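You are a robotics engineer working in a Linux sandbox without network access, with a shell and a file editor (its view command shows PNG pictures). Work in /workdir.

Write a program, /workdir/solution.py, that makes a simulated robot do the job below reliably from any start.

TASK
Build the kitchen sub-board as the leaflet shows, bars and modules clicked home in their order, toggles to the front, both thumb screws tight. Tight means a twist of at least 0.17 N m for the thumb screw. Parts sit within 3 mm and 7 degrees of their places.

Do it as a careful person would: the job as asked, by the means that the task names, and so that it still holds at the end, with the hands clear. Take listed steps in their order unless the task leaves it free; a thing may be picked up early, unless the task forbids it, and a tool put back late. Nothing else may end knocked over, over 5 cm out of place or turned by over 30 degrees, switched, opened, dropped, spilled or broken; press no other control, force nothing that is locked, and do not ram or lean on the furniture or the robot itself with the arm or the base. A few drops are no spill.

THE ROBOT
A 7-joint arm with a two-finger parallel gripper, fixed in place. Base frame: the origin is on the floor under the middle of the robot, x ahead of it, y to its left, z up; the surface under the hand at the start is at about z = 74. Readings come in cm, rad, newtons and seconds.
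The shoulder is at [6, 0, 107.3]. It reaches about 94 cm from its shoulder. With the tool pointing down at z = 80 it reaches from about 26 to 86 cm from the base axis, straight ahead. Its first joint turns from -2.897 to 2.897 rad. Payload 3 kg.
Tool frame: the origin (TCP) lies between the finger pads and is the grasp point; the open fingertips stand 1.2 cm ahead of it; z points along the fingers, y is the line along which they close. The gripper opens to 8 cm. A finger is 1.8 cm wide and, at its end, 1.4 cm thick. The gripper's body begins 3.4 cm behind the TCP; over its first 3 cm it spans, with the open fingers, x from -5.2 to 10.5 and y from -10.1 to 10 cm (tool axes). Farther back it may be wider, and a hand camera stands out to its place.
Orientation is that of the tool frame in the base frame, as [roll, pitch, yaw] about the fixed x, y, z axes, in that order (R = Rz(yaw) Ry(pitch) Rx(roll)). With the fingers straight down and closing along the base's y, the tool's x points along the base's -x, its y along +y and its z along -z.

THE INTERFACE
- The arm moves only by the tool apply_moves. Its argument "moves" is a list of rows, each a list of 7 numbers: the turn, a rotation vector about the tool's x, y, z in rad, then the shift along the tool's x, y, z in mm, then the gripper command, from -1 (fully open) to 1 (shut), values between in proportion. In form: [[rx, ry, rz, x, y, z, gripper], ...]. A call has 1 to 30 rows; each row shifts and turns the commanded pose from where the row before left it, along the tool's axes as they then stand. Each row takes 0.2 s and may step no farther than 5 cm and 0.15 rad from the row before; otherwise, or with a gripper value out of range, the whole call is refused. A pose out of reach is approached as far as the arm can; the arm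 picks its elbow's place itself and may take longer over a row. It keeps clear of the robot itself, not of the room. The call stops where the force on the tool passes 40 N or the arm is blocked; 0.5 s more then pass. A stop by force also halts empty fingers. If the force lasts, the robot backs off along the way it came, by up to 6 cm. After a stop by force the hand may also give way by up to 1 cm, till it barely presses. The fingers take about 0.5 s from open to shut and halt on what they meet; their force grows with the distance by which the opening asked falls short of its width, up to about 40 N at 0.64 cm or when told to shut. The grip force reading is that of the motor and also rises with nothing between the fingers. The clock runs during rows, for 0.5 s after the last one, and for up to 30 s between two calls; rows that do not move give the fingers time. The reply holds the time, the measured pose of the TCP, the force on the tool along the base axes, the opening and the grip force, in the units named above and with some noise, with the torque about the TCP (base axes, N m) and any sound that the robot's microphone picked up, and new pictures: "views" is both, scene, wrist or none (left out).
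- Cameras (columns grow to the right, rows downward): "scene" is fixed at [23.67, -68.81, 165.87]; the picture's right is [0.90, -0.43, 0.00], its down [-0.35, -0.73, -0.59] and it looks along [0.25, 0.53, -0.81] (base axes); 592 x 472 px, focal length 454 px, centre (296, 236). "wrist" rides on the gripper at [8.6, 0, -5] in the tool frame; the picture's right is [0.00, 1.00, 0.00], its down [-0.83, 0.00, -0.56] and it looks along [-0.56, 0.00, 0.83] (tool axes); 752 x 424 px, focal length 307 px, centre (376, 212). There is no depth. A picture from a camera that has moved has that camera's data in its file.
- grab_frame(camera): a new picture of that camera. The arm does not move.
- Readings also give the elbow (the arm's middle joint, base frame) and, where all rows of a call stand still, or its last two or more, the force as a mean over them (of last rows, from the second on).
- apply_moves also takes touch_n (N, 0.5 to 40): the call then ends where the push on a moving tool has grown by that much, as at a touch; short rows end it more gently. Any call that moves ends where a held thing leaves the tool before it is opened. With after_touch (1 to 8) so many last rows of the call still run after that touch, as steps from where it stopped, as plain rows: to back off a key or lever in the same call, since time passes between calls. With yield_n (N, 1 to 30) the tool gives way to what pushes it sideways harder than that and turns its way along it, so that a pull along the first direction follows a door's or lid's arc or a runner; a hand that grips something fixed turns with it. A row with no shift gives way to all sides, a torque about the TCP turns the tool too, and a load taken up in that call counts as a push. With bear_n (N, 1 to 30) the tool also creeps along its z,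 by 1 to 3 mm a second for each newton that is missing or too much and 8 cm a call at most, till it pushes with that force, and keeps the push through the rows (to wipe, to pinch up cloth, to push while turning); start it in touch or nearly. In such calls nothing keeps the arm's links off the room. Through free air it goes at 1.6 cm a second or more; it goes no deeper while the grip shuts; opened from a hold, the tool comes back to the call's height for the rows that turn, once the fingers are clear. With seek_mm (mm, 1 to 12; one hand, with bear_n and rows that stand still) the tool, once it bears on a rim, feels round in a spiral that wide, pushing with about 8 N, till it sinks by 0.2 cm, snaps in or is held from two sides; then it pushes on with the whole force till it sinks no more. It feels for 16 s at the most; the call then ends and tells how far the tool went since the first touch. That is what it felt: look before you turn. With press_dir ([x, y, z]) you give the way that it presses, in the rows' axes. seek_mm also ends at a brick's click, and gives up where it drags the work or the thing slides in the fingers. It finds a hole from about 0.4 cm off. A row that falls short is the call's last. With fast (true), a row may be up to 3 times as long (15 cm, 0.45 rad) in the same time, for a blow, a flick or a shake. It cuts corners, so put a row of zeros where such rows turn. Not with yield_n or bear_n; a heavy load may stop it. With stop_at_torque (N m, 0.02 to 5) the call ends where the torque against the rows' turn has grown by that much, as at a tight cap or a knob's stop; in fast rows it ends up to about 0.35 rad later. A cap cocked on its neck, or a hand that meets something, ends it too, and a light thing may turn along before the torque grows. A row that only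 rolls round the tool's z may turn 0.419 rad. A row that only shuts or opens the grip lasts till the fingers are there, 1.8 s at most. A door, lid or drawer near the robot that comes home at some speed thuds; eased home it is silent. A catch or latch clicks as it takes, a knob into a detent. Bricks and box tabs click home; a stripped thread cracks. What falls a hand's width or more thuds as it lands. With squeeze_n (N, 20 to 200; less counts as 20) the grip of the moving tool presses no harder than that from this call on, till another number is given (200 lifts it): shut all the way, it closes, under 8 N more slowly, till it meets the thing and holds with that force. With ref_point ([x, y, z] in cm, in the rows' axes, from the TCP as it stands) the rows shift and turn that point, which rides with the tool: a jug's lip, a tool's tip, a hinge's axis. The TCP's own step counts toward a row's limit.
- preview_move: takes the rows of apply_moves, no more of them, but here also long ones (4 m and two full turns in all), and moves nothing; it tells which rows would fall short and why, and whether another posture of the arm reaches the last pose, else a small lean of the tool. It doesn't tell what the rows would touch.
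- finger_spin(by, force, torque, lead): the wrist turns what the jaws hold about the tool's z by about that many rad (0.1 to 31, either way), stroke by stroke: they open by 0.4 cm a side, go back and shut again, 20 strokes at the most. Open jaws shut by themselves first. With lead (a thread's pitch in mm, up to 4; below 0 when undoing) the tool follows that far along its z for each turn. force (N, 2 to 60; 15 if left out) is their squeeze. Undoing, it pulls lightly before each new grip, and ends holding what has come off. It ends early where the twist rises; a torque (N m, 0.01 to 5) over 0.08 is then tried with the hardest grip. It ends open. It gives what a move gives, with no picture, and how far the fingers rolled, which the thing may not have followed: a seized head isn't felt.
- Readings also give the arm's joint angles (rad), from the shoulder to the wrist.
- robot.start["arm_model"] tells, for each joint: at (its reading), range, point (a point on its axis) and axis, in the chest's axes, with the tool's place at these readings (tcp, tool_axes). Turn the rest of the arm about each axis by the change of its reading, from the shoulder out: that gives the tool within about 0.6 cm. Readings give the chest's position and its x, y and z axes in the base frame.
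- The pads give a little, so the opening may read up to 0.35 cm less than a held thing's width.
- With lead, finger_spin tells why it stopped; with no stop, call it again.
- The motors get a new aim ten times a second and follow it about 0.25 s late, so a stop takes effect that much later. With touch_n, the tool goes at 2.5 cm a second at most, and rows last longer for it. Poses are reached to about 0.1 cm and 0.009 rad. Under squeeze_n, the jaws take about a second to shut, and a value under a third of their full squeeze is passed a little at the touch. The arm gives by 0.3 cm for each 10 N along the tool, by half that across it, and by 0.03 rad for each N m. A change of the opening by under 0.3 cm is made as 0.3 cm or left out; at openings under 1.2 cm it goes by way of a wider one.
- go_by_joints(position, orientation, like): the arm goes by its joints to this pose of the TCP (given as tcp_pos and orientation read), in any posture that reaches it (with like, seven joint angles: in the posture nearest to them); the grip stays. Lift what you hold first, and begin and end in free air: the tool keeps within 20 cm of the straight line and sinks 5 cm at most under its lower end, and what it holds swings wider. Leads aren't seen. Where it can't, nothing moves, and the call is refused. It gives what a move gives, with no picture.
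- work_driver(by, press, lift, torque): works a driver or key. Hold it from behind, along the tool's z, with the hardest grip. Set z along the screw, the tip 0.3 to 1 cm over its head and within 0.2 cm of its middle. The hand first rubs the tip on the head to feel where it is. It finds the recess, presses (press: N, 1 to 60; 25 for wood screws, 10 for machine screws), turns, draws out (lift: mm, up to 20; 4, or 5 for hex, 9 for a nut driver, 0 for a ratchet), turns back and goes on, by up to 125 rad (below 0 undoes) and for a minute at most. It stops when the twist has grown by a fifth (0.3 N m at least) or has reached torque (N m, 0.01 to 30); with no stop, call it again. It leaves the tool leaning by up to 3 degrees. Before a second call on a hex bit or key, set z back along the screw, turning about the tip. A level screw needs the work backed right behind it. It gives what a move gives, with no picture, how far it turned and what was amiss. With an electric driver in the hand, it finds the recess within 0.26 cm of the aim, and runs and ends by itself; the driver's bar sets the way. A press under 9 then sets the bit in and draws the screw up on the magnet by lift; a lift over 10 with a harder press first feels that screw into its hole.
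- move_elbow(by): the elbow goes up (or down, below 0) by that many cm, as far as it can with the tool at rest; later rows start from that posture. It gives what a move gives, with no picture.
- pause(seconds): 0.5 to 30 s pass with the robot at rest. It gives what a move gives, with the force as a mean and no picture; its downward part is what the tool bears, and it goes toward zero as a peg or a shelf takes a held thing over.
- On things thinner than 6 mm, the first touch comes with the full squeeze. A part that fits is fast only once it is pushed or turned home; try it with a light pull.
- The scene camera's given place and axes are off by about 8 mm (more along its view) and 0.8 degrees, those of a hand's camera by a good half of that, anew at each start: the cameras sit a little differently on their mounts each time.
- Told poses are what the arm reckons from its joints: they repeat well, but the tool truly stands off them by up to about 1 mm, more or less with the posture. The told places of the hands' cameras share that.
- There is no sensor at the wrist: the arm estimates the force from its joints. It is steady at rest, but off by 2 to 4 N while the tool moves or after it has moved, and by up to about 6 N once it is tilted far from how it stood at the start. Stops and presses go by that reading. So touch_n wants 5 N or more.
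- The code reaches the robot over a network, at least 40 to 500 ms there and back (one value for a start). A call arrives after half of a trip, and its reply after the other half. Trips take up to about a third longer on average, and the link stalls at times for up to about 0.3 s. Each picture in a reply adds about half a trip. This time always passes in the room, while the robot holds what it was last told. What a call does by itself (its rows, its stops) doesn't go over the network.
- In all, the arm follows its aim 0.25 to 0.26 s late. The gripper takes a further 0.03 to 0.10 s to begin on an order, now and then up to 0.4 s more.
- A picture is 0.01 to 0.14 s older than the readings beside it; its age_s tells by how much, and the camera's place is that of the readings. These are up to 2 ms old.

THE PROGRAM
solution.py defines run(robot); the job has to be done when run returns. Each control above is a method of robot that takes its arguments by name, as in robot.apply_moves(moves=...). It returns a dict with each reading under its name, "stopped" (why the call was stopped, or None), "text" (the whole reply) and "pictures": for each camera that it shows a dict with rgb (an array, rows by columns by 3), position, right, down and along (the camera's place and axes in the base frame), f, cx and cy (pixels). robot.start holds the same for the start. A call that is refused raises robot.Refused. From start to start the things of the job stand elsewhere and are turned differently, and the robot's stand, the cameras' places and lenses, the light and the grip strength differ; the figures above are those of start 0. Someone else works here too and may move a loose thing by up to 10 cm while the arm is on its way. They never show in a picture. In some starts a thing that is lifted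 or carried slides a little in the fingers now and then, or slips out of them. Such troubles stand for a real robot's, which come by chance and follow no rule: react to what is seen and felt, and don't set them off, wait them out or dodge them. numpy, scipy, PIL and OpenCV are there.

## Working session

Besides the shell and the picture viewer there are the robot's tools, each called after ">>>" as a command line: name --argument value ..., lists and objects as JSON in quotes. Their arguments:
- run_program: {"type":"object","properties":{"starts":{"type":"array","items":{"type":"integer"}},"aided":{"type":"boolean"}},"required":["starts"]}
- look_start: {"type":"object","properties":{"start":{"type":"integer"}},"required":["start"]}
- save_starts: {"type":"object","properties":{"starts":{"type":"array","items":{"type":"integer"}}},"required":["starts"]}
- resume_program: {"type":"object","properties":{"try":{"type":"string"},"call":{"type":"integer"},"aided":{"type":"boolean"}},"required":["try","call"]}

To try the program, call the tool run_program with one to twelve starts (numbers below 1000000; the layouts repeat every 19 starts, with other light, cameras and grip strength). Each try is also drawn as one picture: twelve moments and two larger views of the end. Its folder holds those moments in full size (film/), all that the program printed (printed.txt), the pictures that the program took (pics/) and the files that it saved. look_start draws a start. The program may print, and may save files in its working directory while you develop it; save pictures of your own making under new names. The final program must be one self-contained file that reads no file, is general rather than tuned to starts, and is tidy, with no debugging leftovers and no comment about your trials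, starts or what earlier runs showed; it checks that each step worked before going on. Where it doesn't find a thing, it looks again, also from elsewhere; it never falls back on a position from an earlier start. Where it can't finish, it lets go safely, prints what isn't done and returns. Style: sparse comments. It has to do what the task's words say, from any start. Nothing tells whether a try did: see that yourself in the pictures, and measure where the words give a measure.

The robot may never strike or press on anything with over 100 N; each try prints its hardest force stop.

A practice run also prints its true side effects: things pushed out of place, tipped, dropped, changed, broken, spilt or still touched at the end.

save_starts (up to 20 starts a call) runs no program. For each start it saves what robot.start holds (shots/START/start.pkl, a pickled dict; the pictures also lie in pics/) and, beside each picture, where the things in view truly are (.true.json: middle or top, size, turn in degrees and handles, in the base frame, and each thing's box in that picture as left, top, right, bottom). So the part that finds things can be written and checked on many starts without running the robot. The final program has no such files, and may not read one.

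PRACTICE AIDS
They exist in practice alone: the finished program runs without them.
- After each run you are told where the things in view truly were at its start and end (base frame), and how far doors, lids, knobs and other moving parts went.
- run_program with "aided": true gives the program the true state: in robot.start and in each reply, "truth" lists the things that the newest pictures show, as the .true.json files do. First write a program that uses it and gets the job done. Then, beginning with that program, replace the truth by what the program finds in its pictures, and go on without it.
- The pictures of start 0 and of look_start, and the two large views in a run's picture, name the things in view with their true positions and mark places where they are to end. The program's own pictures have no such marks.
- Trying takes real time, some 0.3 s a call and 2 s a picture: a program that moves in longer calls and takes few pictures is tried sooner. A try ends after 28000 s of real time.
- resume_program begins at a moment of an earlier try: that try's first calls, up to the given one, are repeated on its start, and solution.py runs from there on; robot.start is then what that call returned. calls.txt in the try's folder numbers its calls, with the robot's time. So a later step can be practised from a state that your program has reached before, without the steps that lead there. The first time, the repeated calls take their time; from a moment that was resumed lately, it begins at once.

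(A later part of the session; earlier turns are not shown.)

View /workdir/v/t.png

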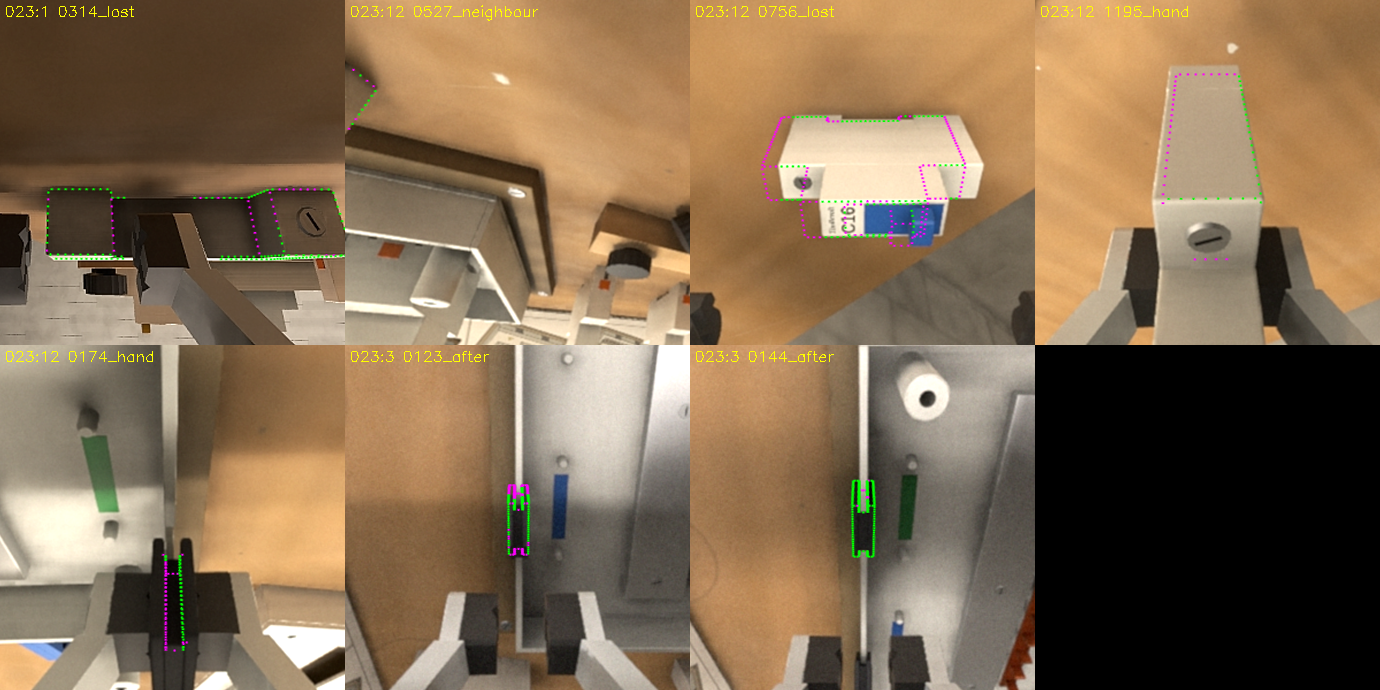

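```bash
cd /workdir; wc -l dev/*.py; cat dev/mk.sh; cat dev/harness.py; cat dev/x4.py
```

```text
   170 dev/a_geom.py
   164 dev/b_parts.py
    42 dev/ba0.py
   153 dev/c_view.py
    16 dev/core.py
   274 dev/d_find.py
    21 dev/ds.py
   251 dev/e_arm.py
     6 dev/ed.py
   291 dev/f_plan.py
   192 dev/g_job.py
   331 dev/h_work.py
    48 dev/harness.py
    20 dev/m1.py
    46 dev/m2.py
    36 dev/meas.py
    13 dev/o1.py
    16 dev/p1.py
    55 dev/p2.py
    27 dev/p3.py
    37 dev/p4.py
    63 dev/plib.py
    15 dev/sv.py
    10 dev/sv2.py
    17 dev/t1.py
    19 dev/t10.py
    28 dev/t2.py
    19 dev/t3.py
    10 dev/t4.py
     8 dev/t5.py
    23 dev/t6.py
    20 dev/t7.py
    30 dev/t8.py
    28 dev/t9.py
    31 dev/vw.py
     3 dev/x1.py
    13 dev/x2.py
    14 dev/x3.py
     6 dev/x4.py
  2566 total
#!/bin/bash
cd /workdir/dev; cat [a-z]_*.py harness.py $1 > ../solution.py; python -m py_compile ../solution.py


import pickle, time, glob, os, sys, traceback
np.set_printoptions(precision=2, suppress=True, linewidth=200)
KINDS = {k.name: k for k in LOOSE + [BLOCK, CASE, LEAFLET]}
class Counter:
    def __init__(self, robot): self._r, self.n, self.start, self.Refused, self.truth = robot, 0, robot.start, robot.Refused, []
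    def __getattr__(self, name):
        f = getattr(self._r, name)
        def call(**k):
            r = f(**k); self.n += 1
            if r.get('truth'): self.truth = r['truth']
            return r
        return call
ROBOT = None
def note(*a):
    print('%d' % ROBOT.n, *[('%.2f' % x if isinstance(x, (float, np.floating)) else x) for x in a], flush=True)
class Pk(pickle.Pickler):
    def persistent_id(self, o):
        if isinstance(o, Kind): return ('k', o.name)
        if isinstance(o, Shape):
            for k in KINDS.values():
                if k.shape is o: return ('s', k.name)
        if isinstance(o, Counter): return ('r', 0)
        if isinstance(o, type) and o.__name__ in ('Job', 'Arm', 'Thing', 'Planner', 'Kinematics', 'Move', 'View'): return ('c', o.__name__)
class Un(pickle.Unpickler):
    def persistent_load(self, p):
        return KINDS[p[1]] if p[0] == 'k' else KINDS[p[1]].shape if p[0] == 's' else ROBOT if p[0] == 'r' else globals()[p[1]]
def checkpoint(job, name=''):
    reply, job.arm.reply = job.arm.reply, None
    Pk(open('ck%d.pkl' % ROBOT.n, 'wb')).dump((ROBOT.n, job)); job.arm.reply = reply
    open('checkpoints.txt', 'a').write('%d %s\n' % (ROBOT.n, name))
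def restore(run, n):
    n, job = Un(open(glob.glob('/workdir/runs/%s*/ck%d.pkl' % (run, n))[0], 'rb')).load()
    ROBOT.n = n; job.arm.reply = ROBOT.start
    return job
def keep(name, view, items):
    pickle.dump(dict(rgb=view.rgb, tool=view.tool, mount=view.mount, opening=view.opening, f=view.f,
                     items=[([k.name for k in KINDS.values() if k.shape is s][0], T) for s, T in items]), open('v%04d_%s.pkl' % (ROBOT.n, name), 'wb'))
def stock_dump(job, views, point):
    pickle.dump(dict(point=point, truth=ROBOT.truth, things=[(t.kind.name, t.T, t.merit, t.fitted) for t in job.things], mount=job.arm.mount,
                     views=[dict(rgb=v.rgb, tool=v.tool, opening=v.opening, f=v.f) for v in views]), open('stock%04d.pkl' % ROBOT.n, 'wb'))
def run(robot):
    global ROBOT
    ROBOT = Counter(robot); t = time.time()
    try: main(ROBOT)
    except Exception: traceback.print_exc(file=sys.stdout)
    note('real %.0fs' % (time.time() - t))
def main(robot):
    job = Job(robot); job.survey()
    for kind, place in leaflet_steps():
        job.complete(kind, place)
    job.arm.follow([job.raised(job.arm.aim, 25)])
    note('DONE t=%.0f' % job.arm.reply['time_s'])
```

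```bash
cd /workdir/dev; cat a_geom.py b_parts.py
```

```text
"""Builds the kitchen sub-board. Lengths are in cm; poses are 4 x 4 matrices in the base frame."""
import collections
import functools
import itertools

import cv2
import numpy as np
from scipy import ndimage
from scipy.spatial.transform import Rotation

TABLE = 74.0
X, Y, Z = np.eye(3)
WOOD, WHITE, BLACK, RED, ORANGE, YELLOW, GREEN, BLUE, PURPLE, OTHER = range(10)


class Trouble(Exception):
    """A step did not work."""


# ---------------------------------------------------------------- geometry

def unit(v):
    return np.asarray(v, float) / np.linalg.norm(v)


def rot(vector):
    return Rotation.from_rotvec(vector).as_matrix()


def rotvec(R):
    return Rotation.from_matrix(R).as_rotvec()


def pose(p=(0, 0, 0), R=None):
    T = np.eye(4)
    T[:3, 3] = p
    if R is not None:
        T[:3, :3] = R
    return T


def flat(x, y, z, yaw=0.0):
    return pose((x, y, z), rot(Z * yaw))


def inv(T):
    return pose(-T[:3, :3].T @ T[:3, 3], T[:3, :3].T)


def carry(T, points):
    return np.asarray(points) @ T[:3, :3].T + T[:3, 3]


def shifted(T, by):
    return pose(T[:3, 3] + by, T[:3, :3])


def turned(T, vector, about):
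    return pose(about) @ pose(R=rot(vector)) @ pose(-np.asarray(about)) @ T


def angle_between(A, B):
    return np.arccos(np.clip((np.trace(A[:3, :3].T @ B[:3, :3]) - 1) / 2, -1, 1))


def heading(v):
    return np.arctan2(v[1], v[0])


def wrap(a):
    return (a + np.pi) % (2 * np.pi) - np.pi


CORNERS = np.array(list(itertools.product((0, 1), repeat=3)), float)


class Shape:
    """Boxes (x0, x1, y0, y1, z0, z1, colour), upright rounds (x, y, r, z0, z1, colour) and painted marks."""

    def __init__(self, boxes=(), rounds=(), marks=()):
        cubes = list(boxes) + [(x - r, x + r, y - r, y + r, a, b, c) for x, y, r, a, b, c in rounds] + list(marks)
        table = np.array(cubes, float)
        spans = np.sort(table[:, :6].reshape(-1, 3, 2), axis=2)
        self.lo, self.hi = spans[..., 0], spans[..., 1]
        self.colour = table[:, 6].astype(int)
        self.solids = len(boxes) + len(rounds)
        self.round = np.zeros(len(table), bool)
        self.round[len(boxes):self.solids] = True
        self.low, self.high = self.lo[:self.solids].min(0), self.hi[:self.solids].max(0)
        self.middle = (self.low + self.high) / 2
        self.radius = np.linalg.norm(self.high - self.low) / 2
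        self.corners = self.low + CORNERS * (self.high - self.low)
        self._edges = None

    def lowest(self, T):
        half, up = (self.hi - self.lo)[:self.solids] / 2, np.abs(T[2, :3])
        drop = np.where(self.round[:self.solids], half[:, 0] * np.hypot(*up[:2]) + half[:, 2] * up[2], half @ up)
        return (carry(T, self.lo[:self.solids] + half)[:, 2] - drop).min()

    def colour_at(self, points):
        found = np.full(len(points), -1)
        for lo, hi, colour, is_round in zip(self.lo, self.hi, self.colour, self.round):
            inside = ((points > lo) & (points < hi)).all(1)
            if is_round:
                inside &= np.linalg.norm(points[:, :2] - (lo + hi)[:2] / 2, axis=1) < (hi[0] - lo[0]) / 2
            found[inside] = colour
        return found

    def cast(self, origin, rays):
        """Depth and colour of the first surface on each ray."""
        rays = np.where(np.abs(rays) < 1e-9, 1e-9, rays)
        slope = np.ascontiguousarray((1 / rays).T)
        depth, colour = np.full(len(rays), np.inf), np.full(len(rays), -1)
        for lo, hi, paint, is_round in zip(self.lo - origin, self.hi - origin, self.colour, self.round):
            a, b = lo[:, None] * slope, hi[:, None] * slope
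            near, far = np.minimum(a, b), np.maximum(a, b)
            if is_round:
                centre, square = (lo + hi)[:2] / 2, (rays[:, :2] ** 2).sum(1)
                mid = rays[:, :2] @ centre / square
                half = mid ** 2 - (centre @ centre - (hi[0] - lo[0]) ** 2 / 4) / square
                half = np.sign(half) * np.sqrt(np.abs(half))
                near[:2], far[:2] = mid - half, mid + half
            near, far = near.max(0), far.min(0)
            hit = (near < far) & (near > 0) & (near < depth)
            depth[hit], colour[hit] = near[hit], paint
        return depth, colour

    def edges(self, eye):
        """Points on the outer edges, and on the outlines of rounds as seen from `eye`, with their directions."""
        step = np.clip(self.radius / 25, 0.12, 0.4)
        if self._edges is None:
            self._edges = self.trace_edges(step)
        points, along = self._edges
        for lo, hi in zip(self.lo[self.round], self.hi[self.round]):
            centre, r = (lo + hi)[:2] / 2, (hi - lo)[0] / 2
            aside = np.arccos(min(1, r / np.linalg.norm(eye[:2] - centre)))
            outline = [(*(centre + r * np.array([np.cos(a), np.sin(a)])), z) for z in np.arange(lo[2] + 0.1, hi[2], step)
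                       for a in heading(eye[:2] - centre) + np.array([-aside, aside])]
            if outline:
                points, along = np.vstack([points, outline]), np.vstack([along, np.tile(Z, (len(outline), 1))])
        return points, along

    def trace_edges(self, step):
        owner, share, along, side = [], [], [], []
        for k, size in enumerate(self.hi - self.lo):
            if self.round[k]:
                turn = np.linspace(0, 2 * np.pi, max(12, int(np.pi * size[0] / step)), endpoint=False)
                radial = np.c_[np.cos(turn), np.sin(turn), 0 * turn]
                lines = [((radial + (1, 1, 2 * level)) / 2, np.cross(Z, radial), radial) for level in (0, 1)]
            else:
                lines = []
                for axis in np.flatnonzero(size > 0.25):
                    n = max(2, int(size[axis] / step))
                    for corner in CORNERS[CORNERS[:, axis] == 0]:
                        u = corner + np.eye(3)[axis] * ((np.arange(n) + 0.5) / n)[:, None]
                        lines.append((u, np.tile(np.eye(3)[axis], (n, 1)), np.tile(np.eye(3)[axis - 1], (n, 1))))
            for u, direction, across in lines:
                owner += [k] * len(u)
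                share.append(u), along.append(direction), side.append(across)
        owner, share, along, side = np.array(owner), np.vstack(share), np.vstack(along), np.vstack(side)
        points = self.lo[owner] + share * (self.hi - self.lo)[owner]
        third = np.cross(along, side)
        around = np.array([self.colour_at(points + 0.004 * (a * side + b * third))
                           for a, b in itertools.product((-1, 1), repeat=2)])
        filled = (around >= 0).sum(0)
        two_colours = np.where(around < 0, 99, around).min(0) != around.max(0)
        painted = owner >= self.solids
        keep = np.flatnonzero(np.where(painted, filled == 1, (filled % 2 == 1) | ((filled == 2) & two_colours)))
        keep = keep[np.unique(np.round(points[keep] / step * 1.5), axis=0, return_index=True)[1]]
        return points[keep], along[keep]


# ---------------------------------------------------------------- the parts
# Each part's frame: origin under its middle, x along the rail, y to the back, z up.

def both(make):
    return [item for s in (-1, 1) for item in make(s)]


def module_shape(w, colour, socket):
    boxes = both(lambda s: [(-w, w, 1.79 * s, 4.09 * s, 0, 0.5, WHITE)])
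    marks = [(-0.4, 0.4, -4.13, -4.09, 0.95, 1.85, ORANGE)]
    if socket:
        boxes += [(-w, w, -4.09, 4.09, 0.5, 3.02, WHITE)]
        boxes += both(lambda s: [(-w, w, 2.28 * s, 4.09 * s, 3.02, 4.39, WHITE)])
    else:
        boxes += [(-w, w, -4.09, 4.09, 0.5, 4.39, WHITE), (-w, w, -2.24, 2.24, 4.39, 6.59, WHITE)]
    if colour is not None:
        boxes += [(0.34 - w, w - 0.34, -1.67, -0.93, 6.59, 7.37, colour)]
        marks += [(0.12 - w, w - 0.12, -2.09, 0.7, 6.59, 6.61, colour)]
    return Shape(boxes, marks=marks)


PEGS = [(-5.5, 5.84), (5.19, 5.84)]
HOLES = (-2.8, 2.8)
POSTS = [(-12.0, -6.2), (12.0, 6.2)]
NOTCHES = [(-5.5, -8.15), (5.5, -8.15), (-5.5, 8.15), (5.5, 8.15)]
FLOOR, RAIL_SEAT, WALL_TOP, FIN_TOP = 1.6, 1.82, 4.18, 2.8


def case_shape():
    boxes = [(-15, 15, -9.75, 9.75, 0, 1.12, OTHER), (-13.5, 13.5, -8.3, 8.3, 1.12, FLOOR, WHITE),
             (-11.13, 11.13, -1.7, 1.7, 2.22, 2.32, WHITE), (-10.8, 10.8, -3.6, -2.41, FLOOR, 1.75, ORANGE)]
    boxes += both(lambda s: [(13.2 * s, 13.5 * s, -8.3, 8.3, FLOOR, WALL_TOP, WHITE),
                             (-13.5, 13.5, 8 * s, 8.3 * s, FLOOR, 2.08, WHITE)])
    boxes += both(lambda s: [(a, b, 8 * s, 8.3 * s, 2.08, WALL_TOP, WHITE)
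                             for a, b in ((-13.5, -6.635), (-4.365, 4.365), (6.635, 13.5))])
    boxes += [(x - 0.085, x + 0.085, -3.4, -2.6, 1.75, FIN_TOP - 0.02, ORANGE) for x in np.arange(-9.9, 10, 1.8)]
    rounds = [(x, y, 0.68, FLOOR, 6.38, WHITE) for x, y in POSTS] + [(x, y, 0.24, 6.38, 6.39, BLACK) for x, y in POSTS]
    marks = [(x - 2, x + 2, y - 0.4, y + 0.4, FLOOR, FLOOR + 0.01, colour)
             for (x, y), colour in zip(PEGS, (BLUE, GREEN))]
    return Shape(boxes, rounds, marks)


def cover_shape():
    boxes = both(lambda s: [(-13.5, 13.5, 2.32 * s, 8.3 * s, 2.42, 2.48, WHITE),
                            (10.85 * s, 13.5 * s, -2.32, 2.32, 2.42, 2.48, WHITE),
                            (-13.5, 13.5, 8 * s, 8.3 * s, 0, 2.42, WHITE),
                            (13.2 * s, 13.5 * s, -8, 8, 0, 2.42, WHITE),
                            (-2.96, 2.96, 5.13 * s, 5.85 * s, 2.48, 3.85, WHITE)])
    return Shape(boxes, [(x, y, 0.29, 2.48, 2.49, BLACK) for x, y in POSTS])


class Kind:
    """A type of part. `ups` are its own directions that may point up when it rests. `same` are turns that
    leave it as it was, `alike` a half turn that only its marks give away. `pinches` are boxes that the
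    fingers may take along an axis; `perch` is its height in a holder."""

    def __init__(self, name, shape, count=1, ups=(Z,), same=(), alike=None, pinches=(), perch=None):
        self.name, self.shape, self.count, self.pinches, self.perch = name, shape, count, pinches, perch
        self.ups = [unit(up) for up in ups]
        self.same = [np.eye(4)] + [turned(np.eye(4), turn, shape.middle) for turn in same]
        self.alike = None if alike is None else turned(np.eye(4), alike * np.pi, shape.middle)

    def resting(self, up):
        """Its pose on the plane z = 0 with that side up and its middle over the origin."""
        axis = np.cross(up, Z)
        R = rot((unit(axis) if np.linalg.norm(axis) > 1e-6 else X) * np.arccos(np.clip(up[2], -1, 1)))
        middle = R @ self.shape.middle
        return pose((-middle[0], -middle[1], -self.shape.lowest(pose(R=R))), R)

    def rests(self):
        return ([pose(Z * self.perch)] if self.perch else []) + [self.resting(up) for up in self.ups]


class Thing:
    """Something in the room; `merit` tells how well the pictures showed it when it was found."""

    def __init__(self, kind, T, merit=0.0):
        self.kind, self.shape, self.T, self.merit = kind, kind.shape, T, merit
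        self.fitted = False
        self.facing_known = kind.alike is None

    @property
    def middle(self):
        return carry(self.T, self.shape.middle)

    @property
    def body(self):
        return self.shape, self.T


def module(name, units, colour=None, count=1, socket=False):
    w = 0.9 * units - 0.03
    if socket:
        pinches = both(lambda s: [(-w, w, 2.28 * s, 4.09 * s, 3.02, 4.39, 1)])
        pinches += [(-w, w, -4.09, 4.09, 0.5, 3.02, axis) for axis in (0, 2)]
    else:
        pinches = [(-w, w, -2.24, 2.24, 4.39, 6.59, 1)] + [(-w, w, -2.24, 2.24, 0.5, 6.59, axis) for axis in (0, 2)]
    plain = colour is None
    return Kind(name, module_shape(w, colour, socket), count, (Z, X, -X, Y, -Y) + (-Z,) * plain,
                alike=Z if plain else None, pinches=pinches)


def bar(name, colour):
    brass = (-3.79, 3.79, -0.41, 0.41, 1.79, 2.36)
    shape = Shape([(-3.99, 3.99, -0.69, 0.69, 0, 1.79, colour), brass + (YELLOW,)], marks=[brass[:4] + (2.36, 2.37, WHITE)])
    pinches = [(-3.99, 3.99, -0.69, 0.69, 0, 1.79, 1), brass + (1,), brass[:4] + (0, 2.36, 2)]
    return Kind(name, shape, 1, (Z, Y, X, -Z), HALF_TURN, pinches=pinches)


def whole(x, y, z, axes):
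    return [(-x, x, -y, y, 0, z, axis) for axis in axes]


HALF_TURN = [Z * np.pi]
CASE = Kind('case', case_shape())
LEAFLET = Kind('leaflet', Shape([(-21, 21, -14.85, 14.85, 0, 0.15, WHITE)]), ups=[(0, 0.866, 0.5)])
LEGEND = Kind('picture of the finished row', Shape(
    [(0.55 * k - 3.3, 0.55 * k - 2.75, -0.47, 0.47, 0, 0.15, colour) for k, colour in enumerate(
        (RED, RED, BLACK, BLACK, ORANGE, PURPLE, YELLOW, BLUE, YELLOW, BLUE, GREEN))]), ups=LEAFLET.ups)
BLOCK = Kind('screw block', Shape([(-4.85, 4.85, -1.6, 1.6, 0, 1.98, WOOD)],
                                  [(x, 0, 0.26, 1.98, 1.99, BLACK) for x in HOLES]), same=HALF_TURN)
COVER = Kind('cover', cover_shape(), same=HALF_TURN,
             pinches=[(-2.96, 2.96, -5.85, -5.13, 2.48, 3.85, 1)])
GROMMET = Kind('grommet', Shape(both(lambda s: [(-1.43, 1.43, 0.2 * s, 0.49 * s, 0, 2.47, BLACK)])
                                + [(-1.09, 1.09, -0.2, 0.2, 0.38, 2.47, BLACK)]),
               4, (Z, Y), HALF_TURN, pinches=whole(1.43, 0.49, 2.47, (1, 0, 2)))
NEUTRAL, EARTH = bar('neutral bar', BLUE), bar('earth bar', GREEN)
MAIN, SAFETY = module('main switch', 2, RED), module('safety switch', 2, BLACK)
CARRIER, BLANK = module('surge carrier', 1, socket=True), module('blank module', 1)
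C32, C20 = module('32 A breaker', 1, PURPLE), module('20 A breaker', 1, YELLOW, 2)
C16, C10 = module('16 A breaker', 1, BLUE, 2), module('10 A breaker', 1, GREEN)
CARTRIDGE = Kind('surge cartridge', Shape([(-0.84, 0.84, -2.24, 2.24, 0, 3.57, ORANGE)],
                                          marks=[(-0.5, 0.5, -0.4, 0.4, 3.57, 3.59, GREEN)]),
                 1, (Z, X, Y, -Z), HALF_TURN, Y, whole(0.84, 2.24, 3.57, (1, 0, 2)))
SCREW = Kind('thumb screw', Shape(rounds=[(0, 0, 1.22, 1.6, 2.6, BLACK), (0, 0, 0.55, 1.2, 1.6, BLACK),
                                          (0, 0, 0.2, 0, 1.2, WHITE)]),
             2, (Z, -Z, (1.6, 0, 1.02), X), [Z * k * np.pi / 6 for k in range(1, 12)],
             pinches=[(-0.3, 0.3, -1.22, 1.22, 1.6, 2.6, 1), (-0.1, 0.1, -0.2, 0.2, 0, 1.2, 1)], perch=0.8)
LOOSE = [COVER, MAIN, C32, C20, C16, C10, SAFETY, CARTRIDGE, NEUTRAL, EARTH, BLANK, CARRIER, GROMMET, SCREW]

# How a part goes in: the height at which it enters its guides, the height that shows it is in them, how far it keeps
# off its neighbour till then, the push (N), the most that the hand may lean, and where a fingertip can click it home.
Fit = collections.namedtuple('Fit', 'entry inside aside force lean spot')
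FITS = {GROMMET: Fit(2.54, 1.6, 0, 15, 0.1, None), COVER: Fit(1.85, 1.2, 0, 8, 0.6, None),
        SCREW: Fit(1.2, 0.68, 0, 6, 0.63, None), CARRIER: Fit(0.98, 0.35, 0.4, 28, 0.1, (0.35, 0, 3.02)),
        CARTRIDGE: Fit(1.37, 0.9, 0.4, 28, 0.1, (0.35, 0, 3.57)),
        **dict.fromkeys((NEUTRAL, EARTH), Fit(0.75, 0.4, 0, 8, 0.1, (0, 0, 2.37))),
        **dict.fromkeys((MAIN, SAFETY, C32, C20, C16, C10, BLANK), Fit(0.98, 0.35, 0.4, 28, 0.1, (0.3, 0.9, 6.6)))}


def leaflet_steps():
    """What goes where, in the case's frame and in the leaflet's order."""
    steps = [(GROMMET, pose((x, y, 1.64))) for x, y in NOTCHES]
    steps += [(kind, pose((x, y, FLOOR))) for kind, (x, y) in zip((NEUTRAL, EARTH), PEGS)]
    left = -10.8
    for kind in (MAIN, SAFETY, CARRIER, C32, C20, C16, C20, C16, C10, BLANK):
        half = kind.shape.high[0] + 0.03
        steps.append((kind, pose((left + half, 0, RAIL_SEAT))))
        if kind is CARRIER:
            steps.append((CARTRIDGE, pose((left + half, 0, RAIL_SEAT + 3.02))))
        left += 2 * half
    return steps + [(COVER, pose((0, 0, WALL_TOP)))] + [(SCREW, pose((x, y, 5.46))) for x, y in POSTS]
```

```bash
cd /workdir/dev; cat c_view.py d_find.py
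```

```text
# ---------------------------------------------------------------- pictures

# Colour, then mean and spread of red over blue, green excess and brightness (logs, from the table's own).
SHADES = np.array([
    (WOOD, 0.00, 0.000, 0.00, 0.06, 0.020, 0.25), (WOOD, 0.10, 0.020, -0.60, 0.10, 0.030, 0.40),
    (WHITE, -0.53, -0.040, 0.50, 0.06, 0.020, 0.25), (WHITE, -0.42, -0.035, 0.05, 0.09, 0.020, 0.28),
    (BLACK, -0.56, -0.055, -0.85, 0.07, 0.025, 0.25), (BLACK, -0.35, -0.060, -1.50, 0.22, 0.040, 0.38),
    (ORANGE, 0.58, -0.050, -0.35, 0.22, 0.045, 0.45), (ORANGE, 1.15, 0.130, -0.35, 0.30, 0.100, 0.40),
    (YELLOW, 0.42, 0.240, 0.15, 0.20, 0.080, 0.35), (YELLOW, 1.20, 0.620, 0.15, 0.35, 0.150, 0.40),
    (GREEN, -0.72, 0.580, 0.00, 0.15, 0.170, 0.35), (GREEN, -0.30, 0.530, -0.75, 0.16, 0.130, 0.35),
    (BLUE, -1.42, -0.100, -0.30, 0.24, 0.040, 0.35), (BLUE, -1.10, -0.140, -1.00, 0.18, 0.040, 0.30),
    (RED, 0.55, -0.600, -0.85, 0.28, 0.130, 0.35), (PURPLE, -0.80, -0.520, -0.55, 0.10, 0.140, 0.40)])


def tones(rgb):
    logs = np.log(cv2.GaussianBlur(rgb.astype(np.float32), (0, 0), 0.7) + 4)
    r, g, b = np.moveaxis(logs, 2, 0)
    tone = np.dstack([r - b, g - (r + b) / 2, g])
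    some = tone[::3, ::3].reshape(-1, 3)
    wooden = (some[:, 0] > 0.45) & (some[:, 0] < 1.0) & (np.abs(some[:, 1] - 0.055) < 0.07) & (some[:, 2] > 4)
    if wooden.sum() < 300:
        return tone - np.float32((0.63, 0.055, 4.8))
    return tone - np.median(some[wooden], axis=0)


def colour_odds(rgb):
    tone = tones(rgb)
    odds = np.zeros((OTHER + 1,) + rgb.shape[:2], np.float32)
    for shade in SHADES.astype(np.float32):
        distance = (((tone - shade[1:4]) / shade[4:]) ** 2).sum(2)
        odds[int(shade[0])] += (1 + distance / 6) ** -4.5 / shade[4:].prod()
    return odds / odds.sum(0)


def sample(image, uv, outside=0.0):
    shape = uv.shape[:-1]
    uv = uv.reshape(-1, 2).astype(np.float32)
    grid = np.resize(uv, (len(uv) // 1024 + 1, 1024, 2)) if len(uv) else np.zeros((1, 1024, 2), np.float32)
    values = cv2.remap(image, grid, None, cv2.INTER_LINEAR, borderValue=(outside,) * 4)
    return values.reshape((-1,) + image.shape[2:])[:len(uv)].reshape(shape + image.shape[2:])


class View:
    """A picture with its camera; `mount` is the camera's true pose in its told frame."""

    def __init__(self, picture, mount, tool=None):
        self.rgb = np.asarray(picture['rgb'])
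        self.image = cv2.GaussianBlur(self.rgb.astype(np.float32) / 255, (0, 0), 0.6)
        self.odds = colour_odds(self.rgb)
        axes = np.array([picture['right'], picture['down'], picture['along']], float).T
        self.told = pose(picture['position'], rot(rotvec(axes))) if tool is None else tool @ CAMERA
        self.mount, self.tool = mount, tool
        self.f, self.centre = picture['f'], np.array([picture['cx'], picture['cy']]) - 0.5
        self.clear = self.whole = np.pad(np.ones(np.array(self.rgb.shape[:2]) - 4, np.float32), 2)
        self.opening = None

    def hide_fingers(self, margin):
        self.clear, fingers = self.whole.copy(), finger_shape(self.opening)
        for lo, hi in zip(fingers.lo - margin, fingers.hi + margin):
            uv = self.project(lo + CORNERS * (hi - lo), CAMERA @ self.mount)
            cv2.fillConvexPoly(self.clear, cv2.convexHull(np.round(uv).astype(np.int32)), 0)

    @property
    def camera(self):
        return self.told @ self.mount

    def project(self, points, camera=None):
        local = carry(inv(self.camera if camera is None else camera), points)
        return local[..., :2] / np.maximum(local[..., 2:], 0.5) * self.f + self.centre

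    def rays(self, uv):
        return np.c_[(uv - self.centre) / self.f, np.ones(len(uv))] @ self.camera[:3, :3].T

    def cast(self, scene, uv):
        """Depth, colour and number in `scene` of what each pixel should show."""
        rays, origin = self.rays(uv), self.camera[:3, 3]
        depth = np.where(rays[:, 2] < -1e-3, (TABLE - origin[2]) / np.minimum(rays[:, 2], -1e-3), np.inf)
        colour, owner = np.full(len(uv), WOOD), np.full(len(uv), -1)
        for k, (shape, T) in enumerate(scene):
            box = self.project(carry(T, shape.corners))
            near = np.flatnonzero(((uv > box.min(0) - 1) & (uv < box.max(0) + 1)).all(1))
            if len(near):
                reach, paint = shape.cast(carry(inv(T), origin), rays[near] @ T[:3, :3])
                front = reach < depth[near]
                near = near[front]
                depth[near], colour[near], owner[near] = reach[front], paint[front], k
        return depth, colour, owner

    def match(self, shape, T, others, reach):
        """Pairs the visible edge points of a shape with edges found within `reach` pixels of them."""
        camera = self.camera
        points, along = shape.edges(carry(inv(T), camera[:3, 3]))
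        world = carry(T, points)
        uv = self.project(world)
        ids = np.flatnonzero(sample(self.clear, uv) > 0.99)
        scene = [(shape, T)] + list(others)
        depth = (world[ids] - camera[:3, 3]) @ camera[:3, 2]
        ids = ids[(self.cast(scene, uv[ids])[0] > depth - 0.06) & (depth > 2)]
        tangent = self.project(world[ids] + 0.1 * along[ids] @ T[:3, :3].T) - uv[ids]
        length = np.linalg.norm(tangent, axis=1)
        long_enough = length > 0.03 * self.f / np.linalg.norm(world[ids] - camera[:3, 3], axis=1)
        ids, tangent = ids[long_enough], (tangent / np.maximum(length, 1e-9)[:, None])[long_enough]
        uv, normal = uv[ids], tangent[:, ::-1] * (1, -1)
        steps = np.arange(-np.ceil(reach) - 2, np.ceil(reach) + 2.1, 0.5)
        line = uv[:, None] + steps[:, None] * normal[:, None]
        profile = sum(sample(self.image, line + k * tangent[:, None]) for k in (-1, 0, 1)) / 3
        slope = np.linalg.norm(profile[:, 5:-3] - profile[:, 3:-5], axis=2)
        slope /= profile.mean((1, 2))[:, None] + 0.1
        peak = np.zeros(slope.shape, bool)
        peak[:, 1:-1] = (slope[:, 1:-1] >= slope[:, :-2]) & (slope[:, 1:-1] > slope[:, 2:])
        clear = sample(self.clear, line)
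        peak &= (clear[:, 8:] > 0.99) & (clear[:, :-8] > 0.99)
        before, after = (self.cast(scene, uv + k * normal)[1] for k in (-1.2, 1.2))
        agree = np.ones(slope.shape)
        for colour in np.unique(np.r_[before, after]):
            if colour != OTHER:
                odds = 0.1 + 0.9 * sample(self.odds[colour], line)
                agree[before == colour] *= odds[before == colour, :-8]
                agree[after == colour] *= odds[after == colour, 8:]
        steps = steps[4:-4]
        merit = peak * slope / (slope + 0.15) * np.sqrt(agree) * np.exp(-(steps / reach) ** 2)
        best = np.clip(merit.argmax(1), 1, len(steps) - 2)
        rows = np.arange(len(ids))
        a, b, c = (slope[rows, best + k] for k in (-1, 0, 1))
        offset = steps[best] + 0.25 * (a - c) / np.minimum(a - 2 * b + c, -1e-6)
        weight = peak[rows, best] * b / (b + 0.15) * np.sqrt(agree[rows, best]) * (b > 0.03)
        weight *= np.where(before == after, 0.6, 1.0)
        offset = np.clip(offset, -reach - 1, reach + 1)
        return Match(self, ids, points[ids], uv + offset[:, None] * normal, normal, weight)


class Match:
    def __init__(self, view, ids, points, found, normal, weight):
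        self.view, self.ids, self.points, self.found, self.normal, self.weight = view, ids, points, found, normal, weight

    def misses(self, T, camera=None):
        return ((self.view.project(carry(T, self.points), camera) - self.found) * self.normal).sum(1)


def robust_fit(misses, weight, spread, scale, start=None):
    """Steps that bring `misses` to zero; outliers count little and `spread` is each step's likely size."""
    spread = np.asarray(spread, float)
    x = np.zeros(len(spread)) if start is None else np.array(start, float)
    at = misses(x)
    jacobian = np.array([(misses(x + 1e-4 * d) - at) / 1e-4 for d in np.eye(len(x))]).T
    step = np.zeros(len(x))
    for _ in range(8):
        trust = weight / (1 + ((at + jacobian @ step) / scale) ** 2) ** 2 / scale ** 2 / 4
        normal = jacobian.T @ (jacobian * trust[:, None]) + np.diag(spread ** -2)
        step = np.linalg.solve(normal, -jacobian.T @ (trust * at) - x / spread ** 2)
    return x + step


# ---------------------------------------------------------------- finding things

class Plan:
    """The pictures laid onto level planes over a patch of the table."""

    def __init__(self, views, frame, half, cell):
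        self.views, self.cell = views, cell
        self.corner = frame @ pose((-half[0], -half[1], 0))
        self.size = int(2 * half[0] / cell), int(2 * half[1] / cell)
        self.maps = {}

    def lay(self, view, image, height):
        plane = inv(view.camera) @ shifted(self.corner, Z * height)
        lens = np.array([[view.f, 0, view.centre[0]], [0, view.f, view.centre[1]], [0, 0, 1]])
        H = lens @ np.c_[plane[:3, :2] * self.cell, plane[:3, 3]]
        laid = cv2.warpPerspective(image, H, self.size, flags=cv2.WARP_INVERSE_MAP | cv2.INTER_LINEAR)
        ahead = H[2, 0] * np.arange(self.size[0]) + H[2, 1] * np.arange(self.size[1])[:, None] + H[2, 2]
        return laid * np.where(ahead > 2, (30 / np.maximum(ahead, 15)) ** 2, 0).astype(np.float32)

    def share(self, colour, height):
        """How much the views show that colour at each spot, and under None how well they see the spot."""
        key = colour, round(height / self.cell)
        if key not in self.maps:
            total = sum(self.lay(v, v.clear if colour is None else v.clear * v.odds[colour], key[1] * self.cell)
                        for v in self.views)
            self.maps[key] = total if colour is None else total / (self.share(None, height) + 0.005)
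        return self.maps[key]

    def cells(self, points):
        return carry(inv(self.corner), points)[..., :2] / self.cell

    def footprint(self, shape, T):
        mask = np.zeros(self.size[::-1], np.uint8)
        cv2.fillConvexPoly(mask, cv2.convexHull(np.round(self.cells(carry(T, shape.corners))).astype(np.int32)), 1)
        return mask > 0

    def table(self):
        wood = cv2.morphologyEx((self.share(WOOD, 0) > 0.6).astype(np.uint8), cv2.MORPH_OPEN, np.ones((9, 9)))
        return cv2.fillConvexPoly(np.zeros_like(wood), cv2.convexHull(cv2.findNonZero(wood)), 1) > 0

    def spots(self):
        """A grid of points on the table, each with its distance from the edge."""
        inside = ndimage.distance_transform_edt(np.pad(self.table(), 1))[1:-1, 1:-1] * self.cell
        stride = int(2.5 / self.cell)
        rows, columns = (stride * k for k in np.nonzero(inside[::stride, ::stride]))
        return np.c_[carry(self.corner, np.c_[columns, rows, 0 * rows] * self.cell)[:, :2], inside[rows, columns]]

    def guesses(self, kind, rest, count, taken=False, swing=np.pi):
        """The likeliest poses of a kind that rests so, with scores up to 1."""
        groups, anchor = stencil(kind.shape, rest)
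        found = self.share(groups[0][0], anchor[2])
        stride = 2 if kind.shape.radius > 3 else 1
        rows, columns = (stride * k for k in np.nonzero(((found > 0.3) & np.logical_not(taken))[::stride, ::stride]))
        if not len(rows):
            return []
        turns = np.arange(-swing, swing, np.clip(0.5 / kind.shape.radius, 0.07, 0.17))
        scores = np.ones((len(turns), len(rows)), np.float32)
        pad = int(2 * kind.shape.radius / self.cell) + 8
        width = self.size[0] + 2 * pad
        index = (rows + pad) * width + columns + pad
        padded = {}
        for colour, weight, points in groups:
            total = np.zeros_like(scores)
            for x, y, z in points - (anchor[0], anchor[1], 0):
                key = colour, round(z / self.cell)
                if key not in padded:
                    seen = self.share(None, z) > 0.005
                    value = self.share(colour, z) if colour >= 0 else 1 - self.share(-colour, z)
                    padded[key] = np.pad(np.where(seen, value, 0.4), pad, constant_values=0.4).ravel()
                spot = (x + 1j * y) * np.exp(1j * turns) / self.cell
                step = (np.round(spot.imag) * width + np.round(spot.real)).astype(int)
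                total += padded[key][index + step[:, None]]
            scores *= (total / len(points) + 0.02) ** weight
        best, turn = scores.max(0), turns[scores.argmax(0)]
        out = []
        while len(out) < count and best.max() > 0.3:
            k = best.argmax()
            T = self.corner @ flat(columns[k] * self.cell, rows[k] * self.cell, 0, turn[k]) \
                @ pose((-anchor[0], -anchor[1], 0)) @ rest
            out.append((float(best[k]), T))
            best[np.hypot(rows - rows[k], columns - columns[k]) * self.cell < 0.45 * kind.shape.radius + 0.5] = 0
        return out


def stencil(shape, rest):
    """Spots on a shape's top by colour, rarest first, and spots around it (under minus its main colour)."""
    step = np.clip(shape.radius / 20, 0.12, 0.25) if shape.radius < 20 else 1.2
    line = np.arange(-shape.radius - 2, shape.radius + 2, step)
    spots = np.stack(np.meshgrid(line, line), 2)
    eye = np.array([0, 0, 3000.0])
    rays = np.c_[spots.reshape(-1, 2) / eye[2], -np.ones(len(line) ** 2)]
    depth, colour = shape.cast(carry(inv(rest), eye), rays @ rest[:3, :3])
    height, colour = (eye[2] - depth).reshape(len(line), -1), colour.reshape(len(line), -1)
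    gap, nearest = ndimage.distance_transform_edt(colour < 0, return_indices=True)
    points = np.dstack([spots, height[tuple(nearest)]])
    areas = sorted(((colour == c).sum(), c) for c in np.unique(colour) if 0 <= c < OTHER)
    areas = [(area, c) for area, c in areas if area > max(0.3 / step ** 2, 0.005 * areas[-1][0])]
    weights = np.array([area for area, _ in areas]) ** 0.25

    def some(mask):
        return points[mask][np.random.default_rng(0).permutation(mask.sum())[:40]]

    groups = [(c, 0.6 * w / weights.sum(), some(colour == c)) for (_, c), w in zip(areas, weights)]
    margin = 0.3 + 0.03 * shape.radius
    groups.append((-areas[-1][1], 0.4, some((gap * step > margin) & (gap * step < 2 * margin + step))))
    inner = ndimage.distance_transform_edt(colour == areas[0][1]) - 0.01 * np.linalg.norm(spots, axis=2)
    return groups, points[np.unravel_index(inner.argmax(), inner.shape)]


def views_of(views, point, count):
    """The nearest views that have the point in the clear."""
    good = [v for v in views if sample(v.clear, v.project(point[None]))[0] > 0.5]
    return sorted(good, key=lambda v: np.linalg.norm(v.camera[:3, 3] - point))[:count]


LEVEL = (1, 1, 1e-5, 1e-6, 1e-6, 0.3)


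def support_of(misses, weight):
    return float((np.minimum(weight / 0.25, 1) * np.exp(-(misses / 0.9) ** 2)).mean())


def refine(shape, T, views, others=(), reaches=(6, 3, 1.5), spread=LEVEL, frame=None):
    """Fits a pose to the edges in the views; also gives the share of its edges that were met.
    `spread` is how far it may shift and turn in `frame` (by default level, at its middle)."""
    frame, x = pose(carry(T, shape.middle)) if frame is None else frame, np.zeros(6)
    local = inv(frame) @ T

    def moved(step):
        return frame @ pose(step[:3], rot(step[3:])) @ local

    def misses(step):
        now = moved(step)
        return np.concatenate([m.misses(now) for m in matches])

    for reach in reaches:
        matches = [v.match(shape, moved(x), others, reach) for v in views]
        weight = np.concatenate([m.weight for m in matches] + [[]])
        if len(weight) < 12:
            return T, 0.0
        x = robust_fit(misses, weight, spread, reach / 2.5, x)
    return moved(x), support_of(misses(x), weight)


def pixels_of(view, bodies, most=2500):
    corners = np.vstack([view.project(carry(T, shape.corners)) for shape, T in bodies])
    low = np.maximum(corners.min(0), 0).astype(int)
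    high = np.minimum(corners.max(0) + 1, view.clear.shape[::-1]).astype(int)
    stride = max(1, int(np.sqrt(np.prod(np.maximum(high - low, 0)) / most)))
    rows, columns = (k.ravel() for k in np.mgrid[low[1]:max(high[1], low[1]):stride, low[0]:max(high[0], low[0]):stride])
    return np.c_[columns, rows][view.clear[rows, columns] > 0], stride


def agreement(shape, T, views, others=(), unseen=0.0):
    """How well the pixels that the shape should fill have its colours (0 to 1); `unseen` if there are hardly any."""
    hits, counts = np.zeros(OTHER + 1), np.zeros(OTHER + 1)
    for view in views:
        uv = pixels_of(view, [(shape, T)])[0]
        _, colour, owner = view.cast([(shape, T)] + list(others), uv)
        own = owner == 0
        hits += np.bincount(colour[own], view.odds[colour[own], uv[own, 1], uv[own, 0]], OTHER + 1)
        counts += np.bincount(colour[own], minlength=OTHER + 1)
    weights = counts[:OTHER] ** 0.4
    if counts.sum() < (200 if unseen else 1):
        return unseen
    return float((weights * hits[:OTHER] / (counts[:OTHER] + 1e-6)).sum() / (weights.sum() + 1e-6))


def preference(first, second, views, others=(), most=12000):
    """Area in cm2 that speaks for the first body against the second where they would look different."""
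    total = 0.0
    for view in views:
        uv, stride = pixels_of(view, [first, second], most)
        (depth, a, _), (_, b, _) = (view.cast([body] + list(others), uv) for body in (first, second))
        differ = (a != b) & np.isfinite(depth)
        u, v = uv[differ].T
        total += ((view.odds[a[differ], v, u] - view.odds[b[differ], v, u]) * (depth[differ] * stride / view.f) ** 2).sum()
    return total


def calibrate(case, views, mount, reaches):
    """Fits the case's pose and the hand camera's mount (in place) together."""
    first, x = mount.copy(), np.zeros(12)

    def unpack(step):
        return shifted(turned(case, step[3:6], case[:3, 3]), step[:3]), pose(step[6:9], rot(step[9:])) @ first

    def misses(step):
        T, fix = unpack(step)
        return np.concatenate([m.misses(T, m.view.told @ fix) for m in matches])

    for reach in reaches:
        matches = [v.match(CASE.shape, unpack(x)[0], (), reach) for v in views]
        weight = np.concatenate([m.weight for m in matches])
        x = robust_fit(misses, weight, (1, 1, 0.1, 0.001, 0.001, 0.05) + (0.7,) * 3 + (0.02,) * 3, reach / 2.5, x)
        mount[:] = unpack(x)[1]
    return unpack(x)[0], support_of(misses(x), weight)


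def find_leaflet(case, views):
    """Finds the leaflet by its picture of the row that is to be built, then by its outline."""
    plan = Plan(views, case @ pose((0, 28, 0)), (55, 20), 0.15)
    best = None, 0.0
    for _, guess in plan.guesses(LEGEND, shifted(LEGEND.resting(LEGEND.ups[0]), 3.75 * Z), 3, swing=0.7):
        guess = refine(LEGEND.shape, guess, views, reaches=(3, 2))[0] @ pose((-15.11, 10.56, 0))
        found = refine(LEAFLET.shape, guess, views, (), (20, 14, 9, 5, 2.5), (1, 1, 0.1, 0.003, 0.003, 0.1))
        best = max(best, found, key=lambda fit: fit[1])
    return best


def appraise(kind, T, views, others):
    """Fits a guess; gives its merit (0 to 1) and pose."""
    near = views_of(views, carry(T, kind.shape.middle), 5)
    T, support = refine(kind.shape, T, near, others, (4 if kind.shape.radius < 8 else 8, 4, 2.5, 1.5))
    return (support * agreement(kind.shape, T, near, others) if support > 0.2 else 0.0), T


def polish(kind, fit, views, others):
    """Tries nearby poses, in case the fit has caught on the wrong edges."""
    for _ in range(3):
        merit, T = fit
        middle = carry(T, kind.shape.middle)
        level = [axis * (1, 1, 0) for axis in T[:3, :3].T if abs(axis[2]) < 0.75]
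        starts = [shifted(T, axis * by) for axis in level for by in (-1.2, -0.5, 0.5, 1.2)]
        if kind.shape.radius < 3:
            starts += [turned(T, Z * by, middle) for by in np.arange(1, 10) * np.pi / 5]
        fit = max([fit] + [appraise(kind, start, views, others) for start in starts], key=lambda f: f[0])
        if fit[0] < merit + 0.03:
            break
    return fit


def facing(kind, T, views, others):
    """Of the poses that differ only in their marks the likelier, and the area in cm2 that speaks for it."""
    other = T @ kind.alike
    near = views_of(views, carry(T, kind.shape.middle), 12)
    vote = preference((kind.shape, T), (kind.shape, other), near, others)
    return (T, vote) if vote > 0 else (other, -vote)


def overlaps(shape, T, others):
    inner = carry(T, shape.middle + 0.7 * ((shape.lo + shape.hi)[:shape.solids] / 2 - shape.middle))
    return any((np.abs(carry(inv(S), inner) - s.middle) < (s.high - s.low) / 2).all(1).any()
               for s, S in others if s is not BLOCK.shape)


def search(kind, plan, others, count, taken=False):
    """The best poses for that many things of a kind, with their merits."""
    for shape, T in others:
        if shape is not BLOCK.shape:
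            taken = taken | plan.footprint(shape, T)
    fits = [appraise(kind, T, plan.views, others) for k, rest in enumerate(kind.rests())
            for _, T in plan.guesses(kind, rest, count + (1 if k > 2 else 4 if kind.shape.radius > 2.5 else 8), taken)]
    found = []
    for fit in sorted(fits, key=lambda f: -f[0]):
        around = list(others) + [(kind.shape, T) for _, T in found]
        if len(found) < count and fit[0] > 0.08 and not overlaps(kind.shape, fit[1], around):
            fit = polish(kind, fit, plan.views, around) if fit[0] < 0.6 else fit
            if fit[0] > 0.28 and not overlaps(kind.shape, fit[1], around):
                found.append(fit)
    return found


def find_block(screws, views, others):
    """The wooden block, from the screws that stand in it."""
    best = None, 0.3
    for T in screws:
        for turn in np.arange(0, 2 * np.pi, 0.15):
            guess = flat(*T[:2, 3], TABLE, turn) @ pose((HOLES[0], 0, 0))
            near = views_of(views, guess[:3, 3], 5)
            best = max(best, refine(BLOCK.shape, guess, near, others, (3, 1.5)), key=lambda fit: fit[1])
    return best
```

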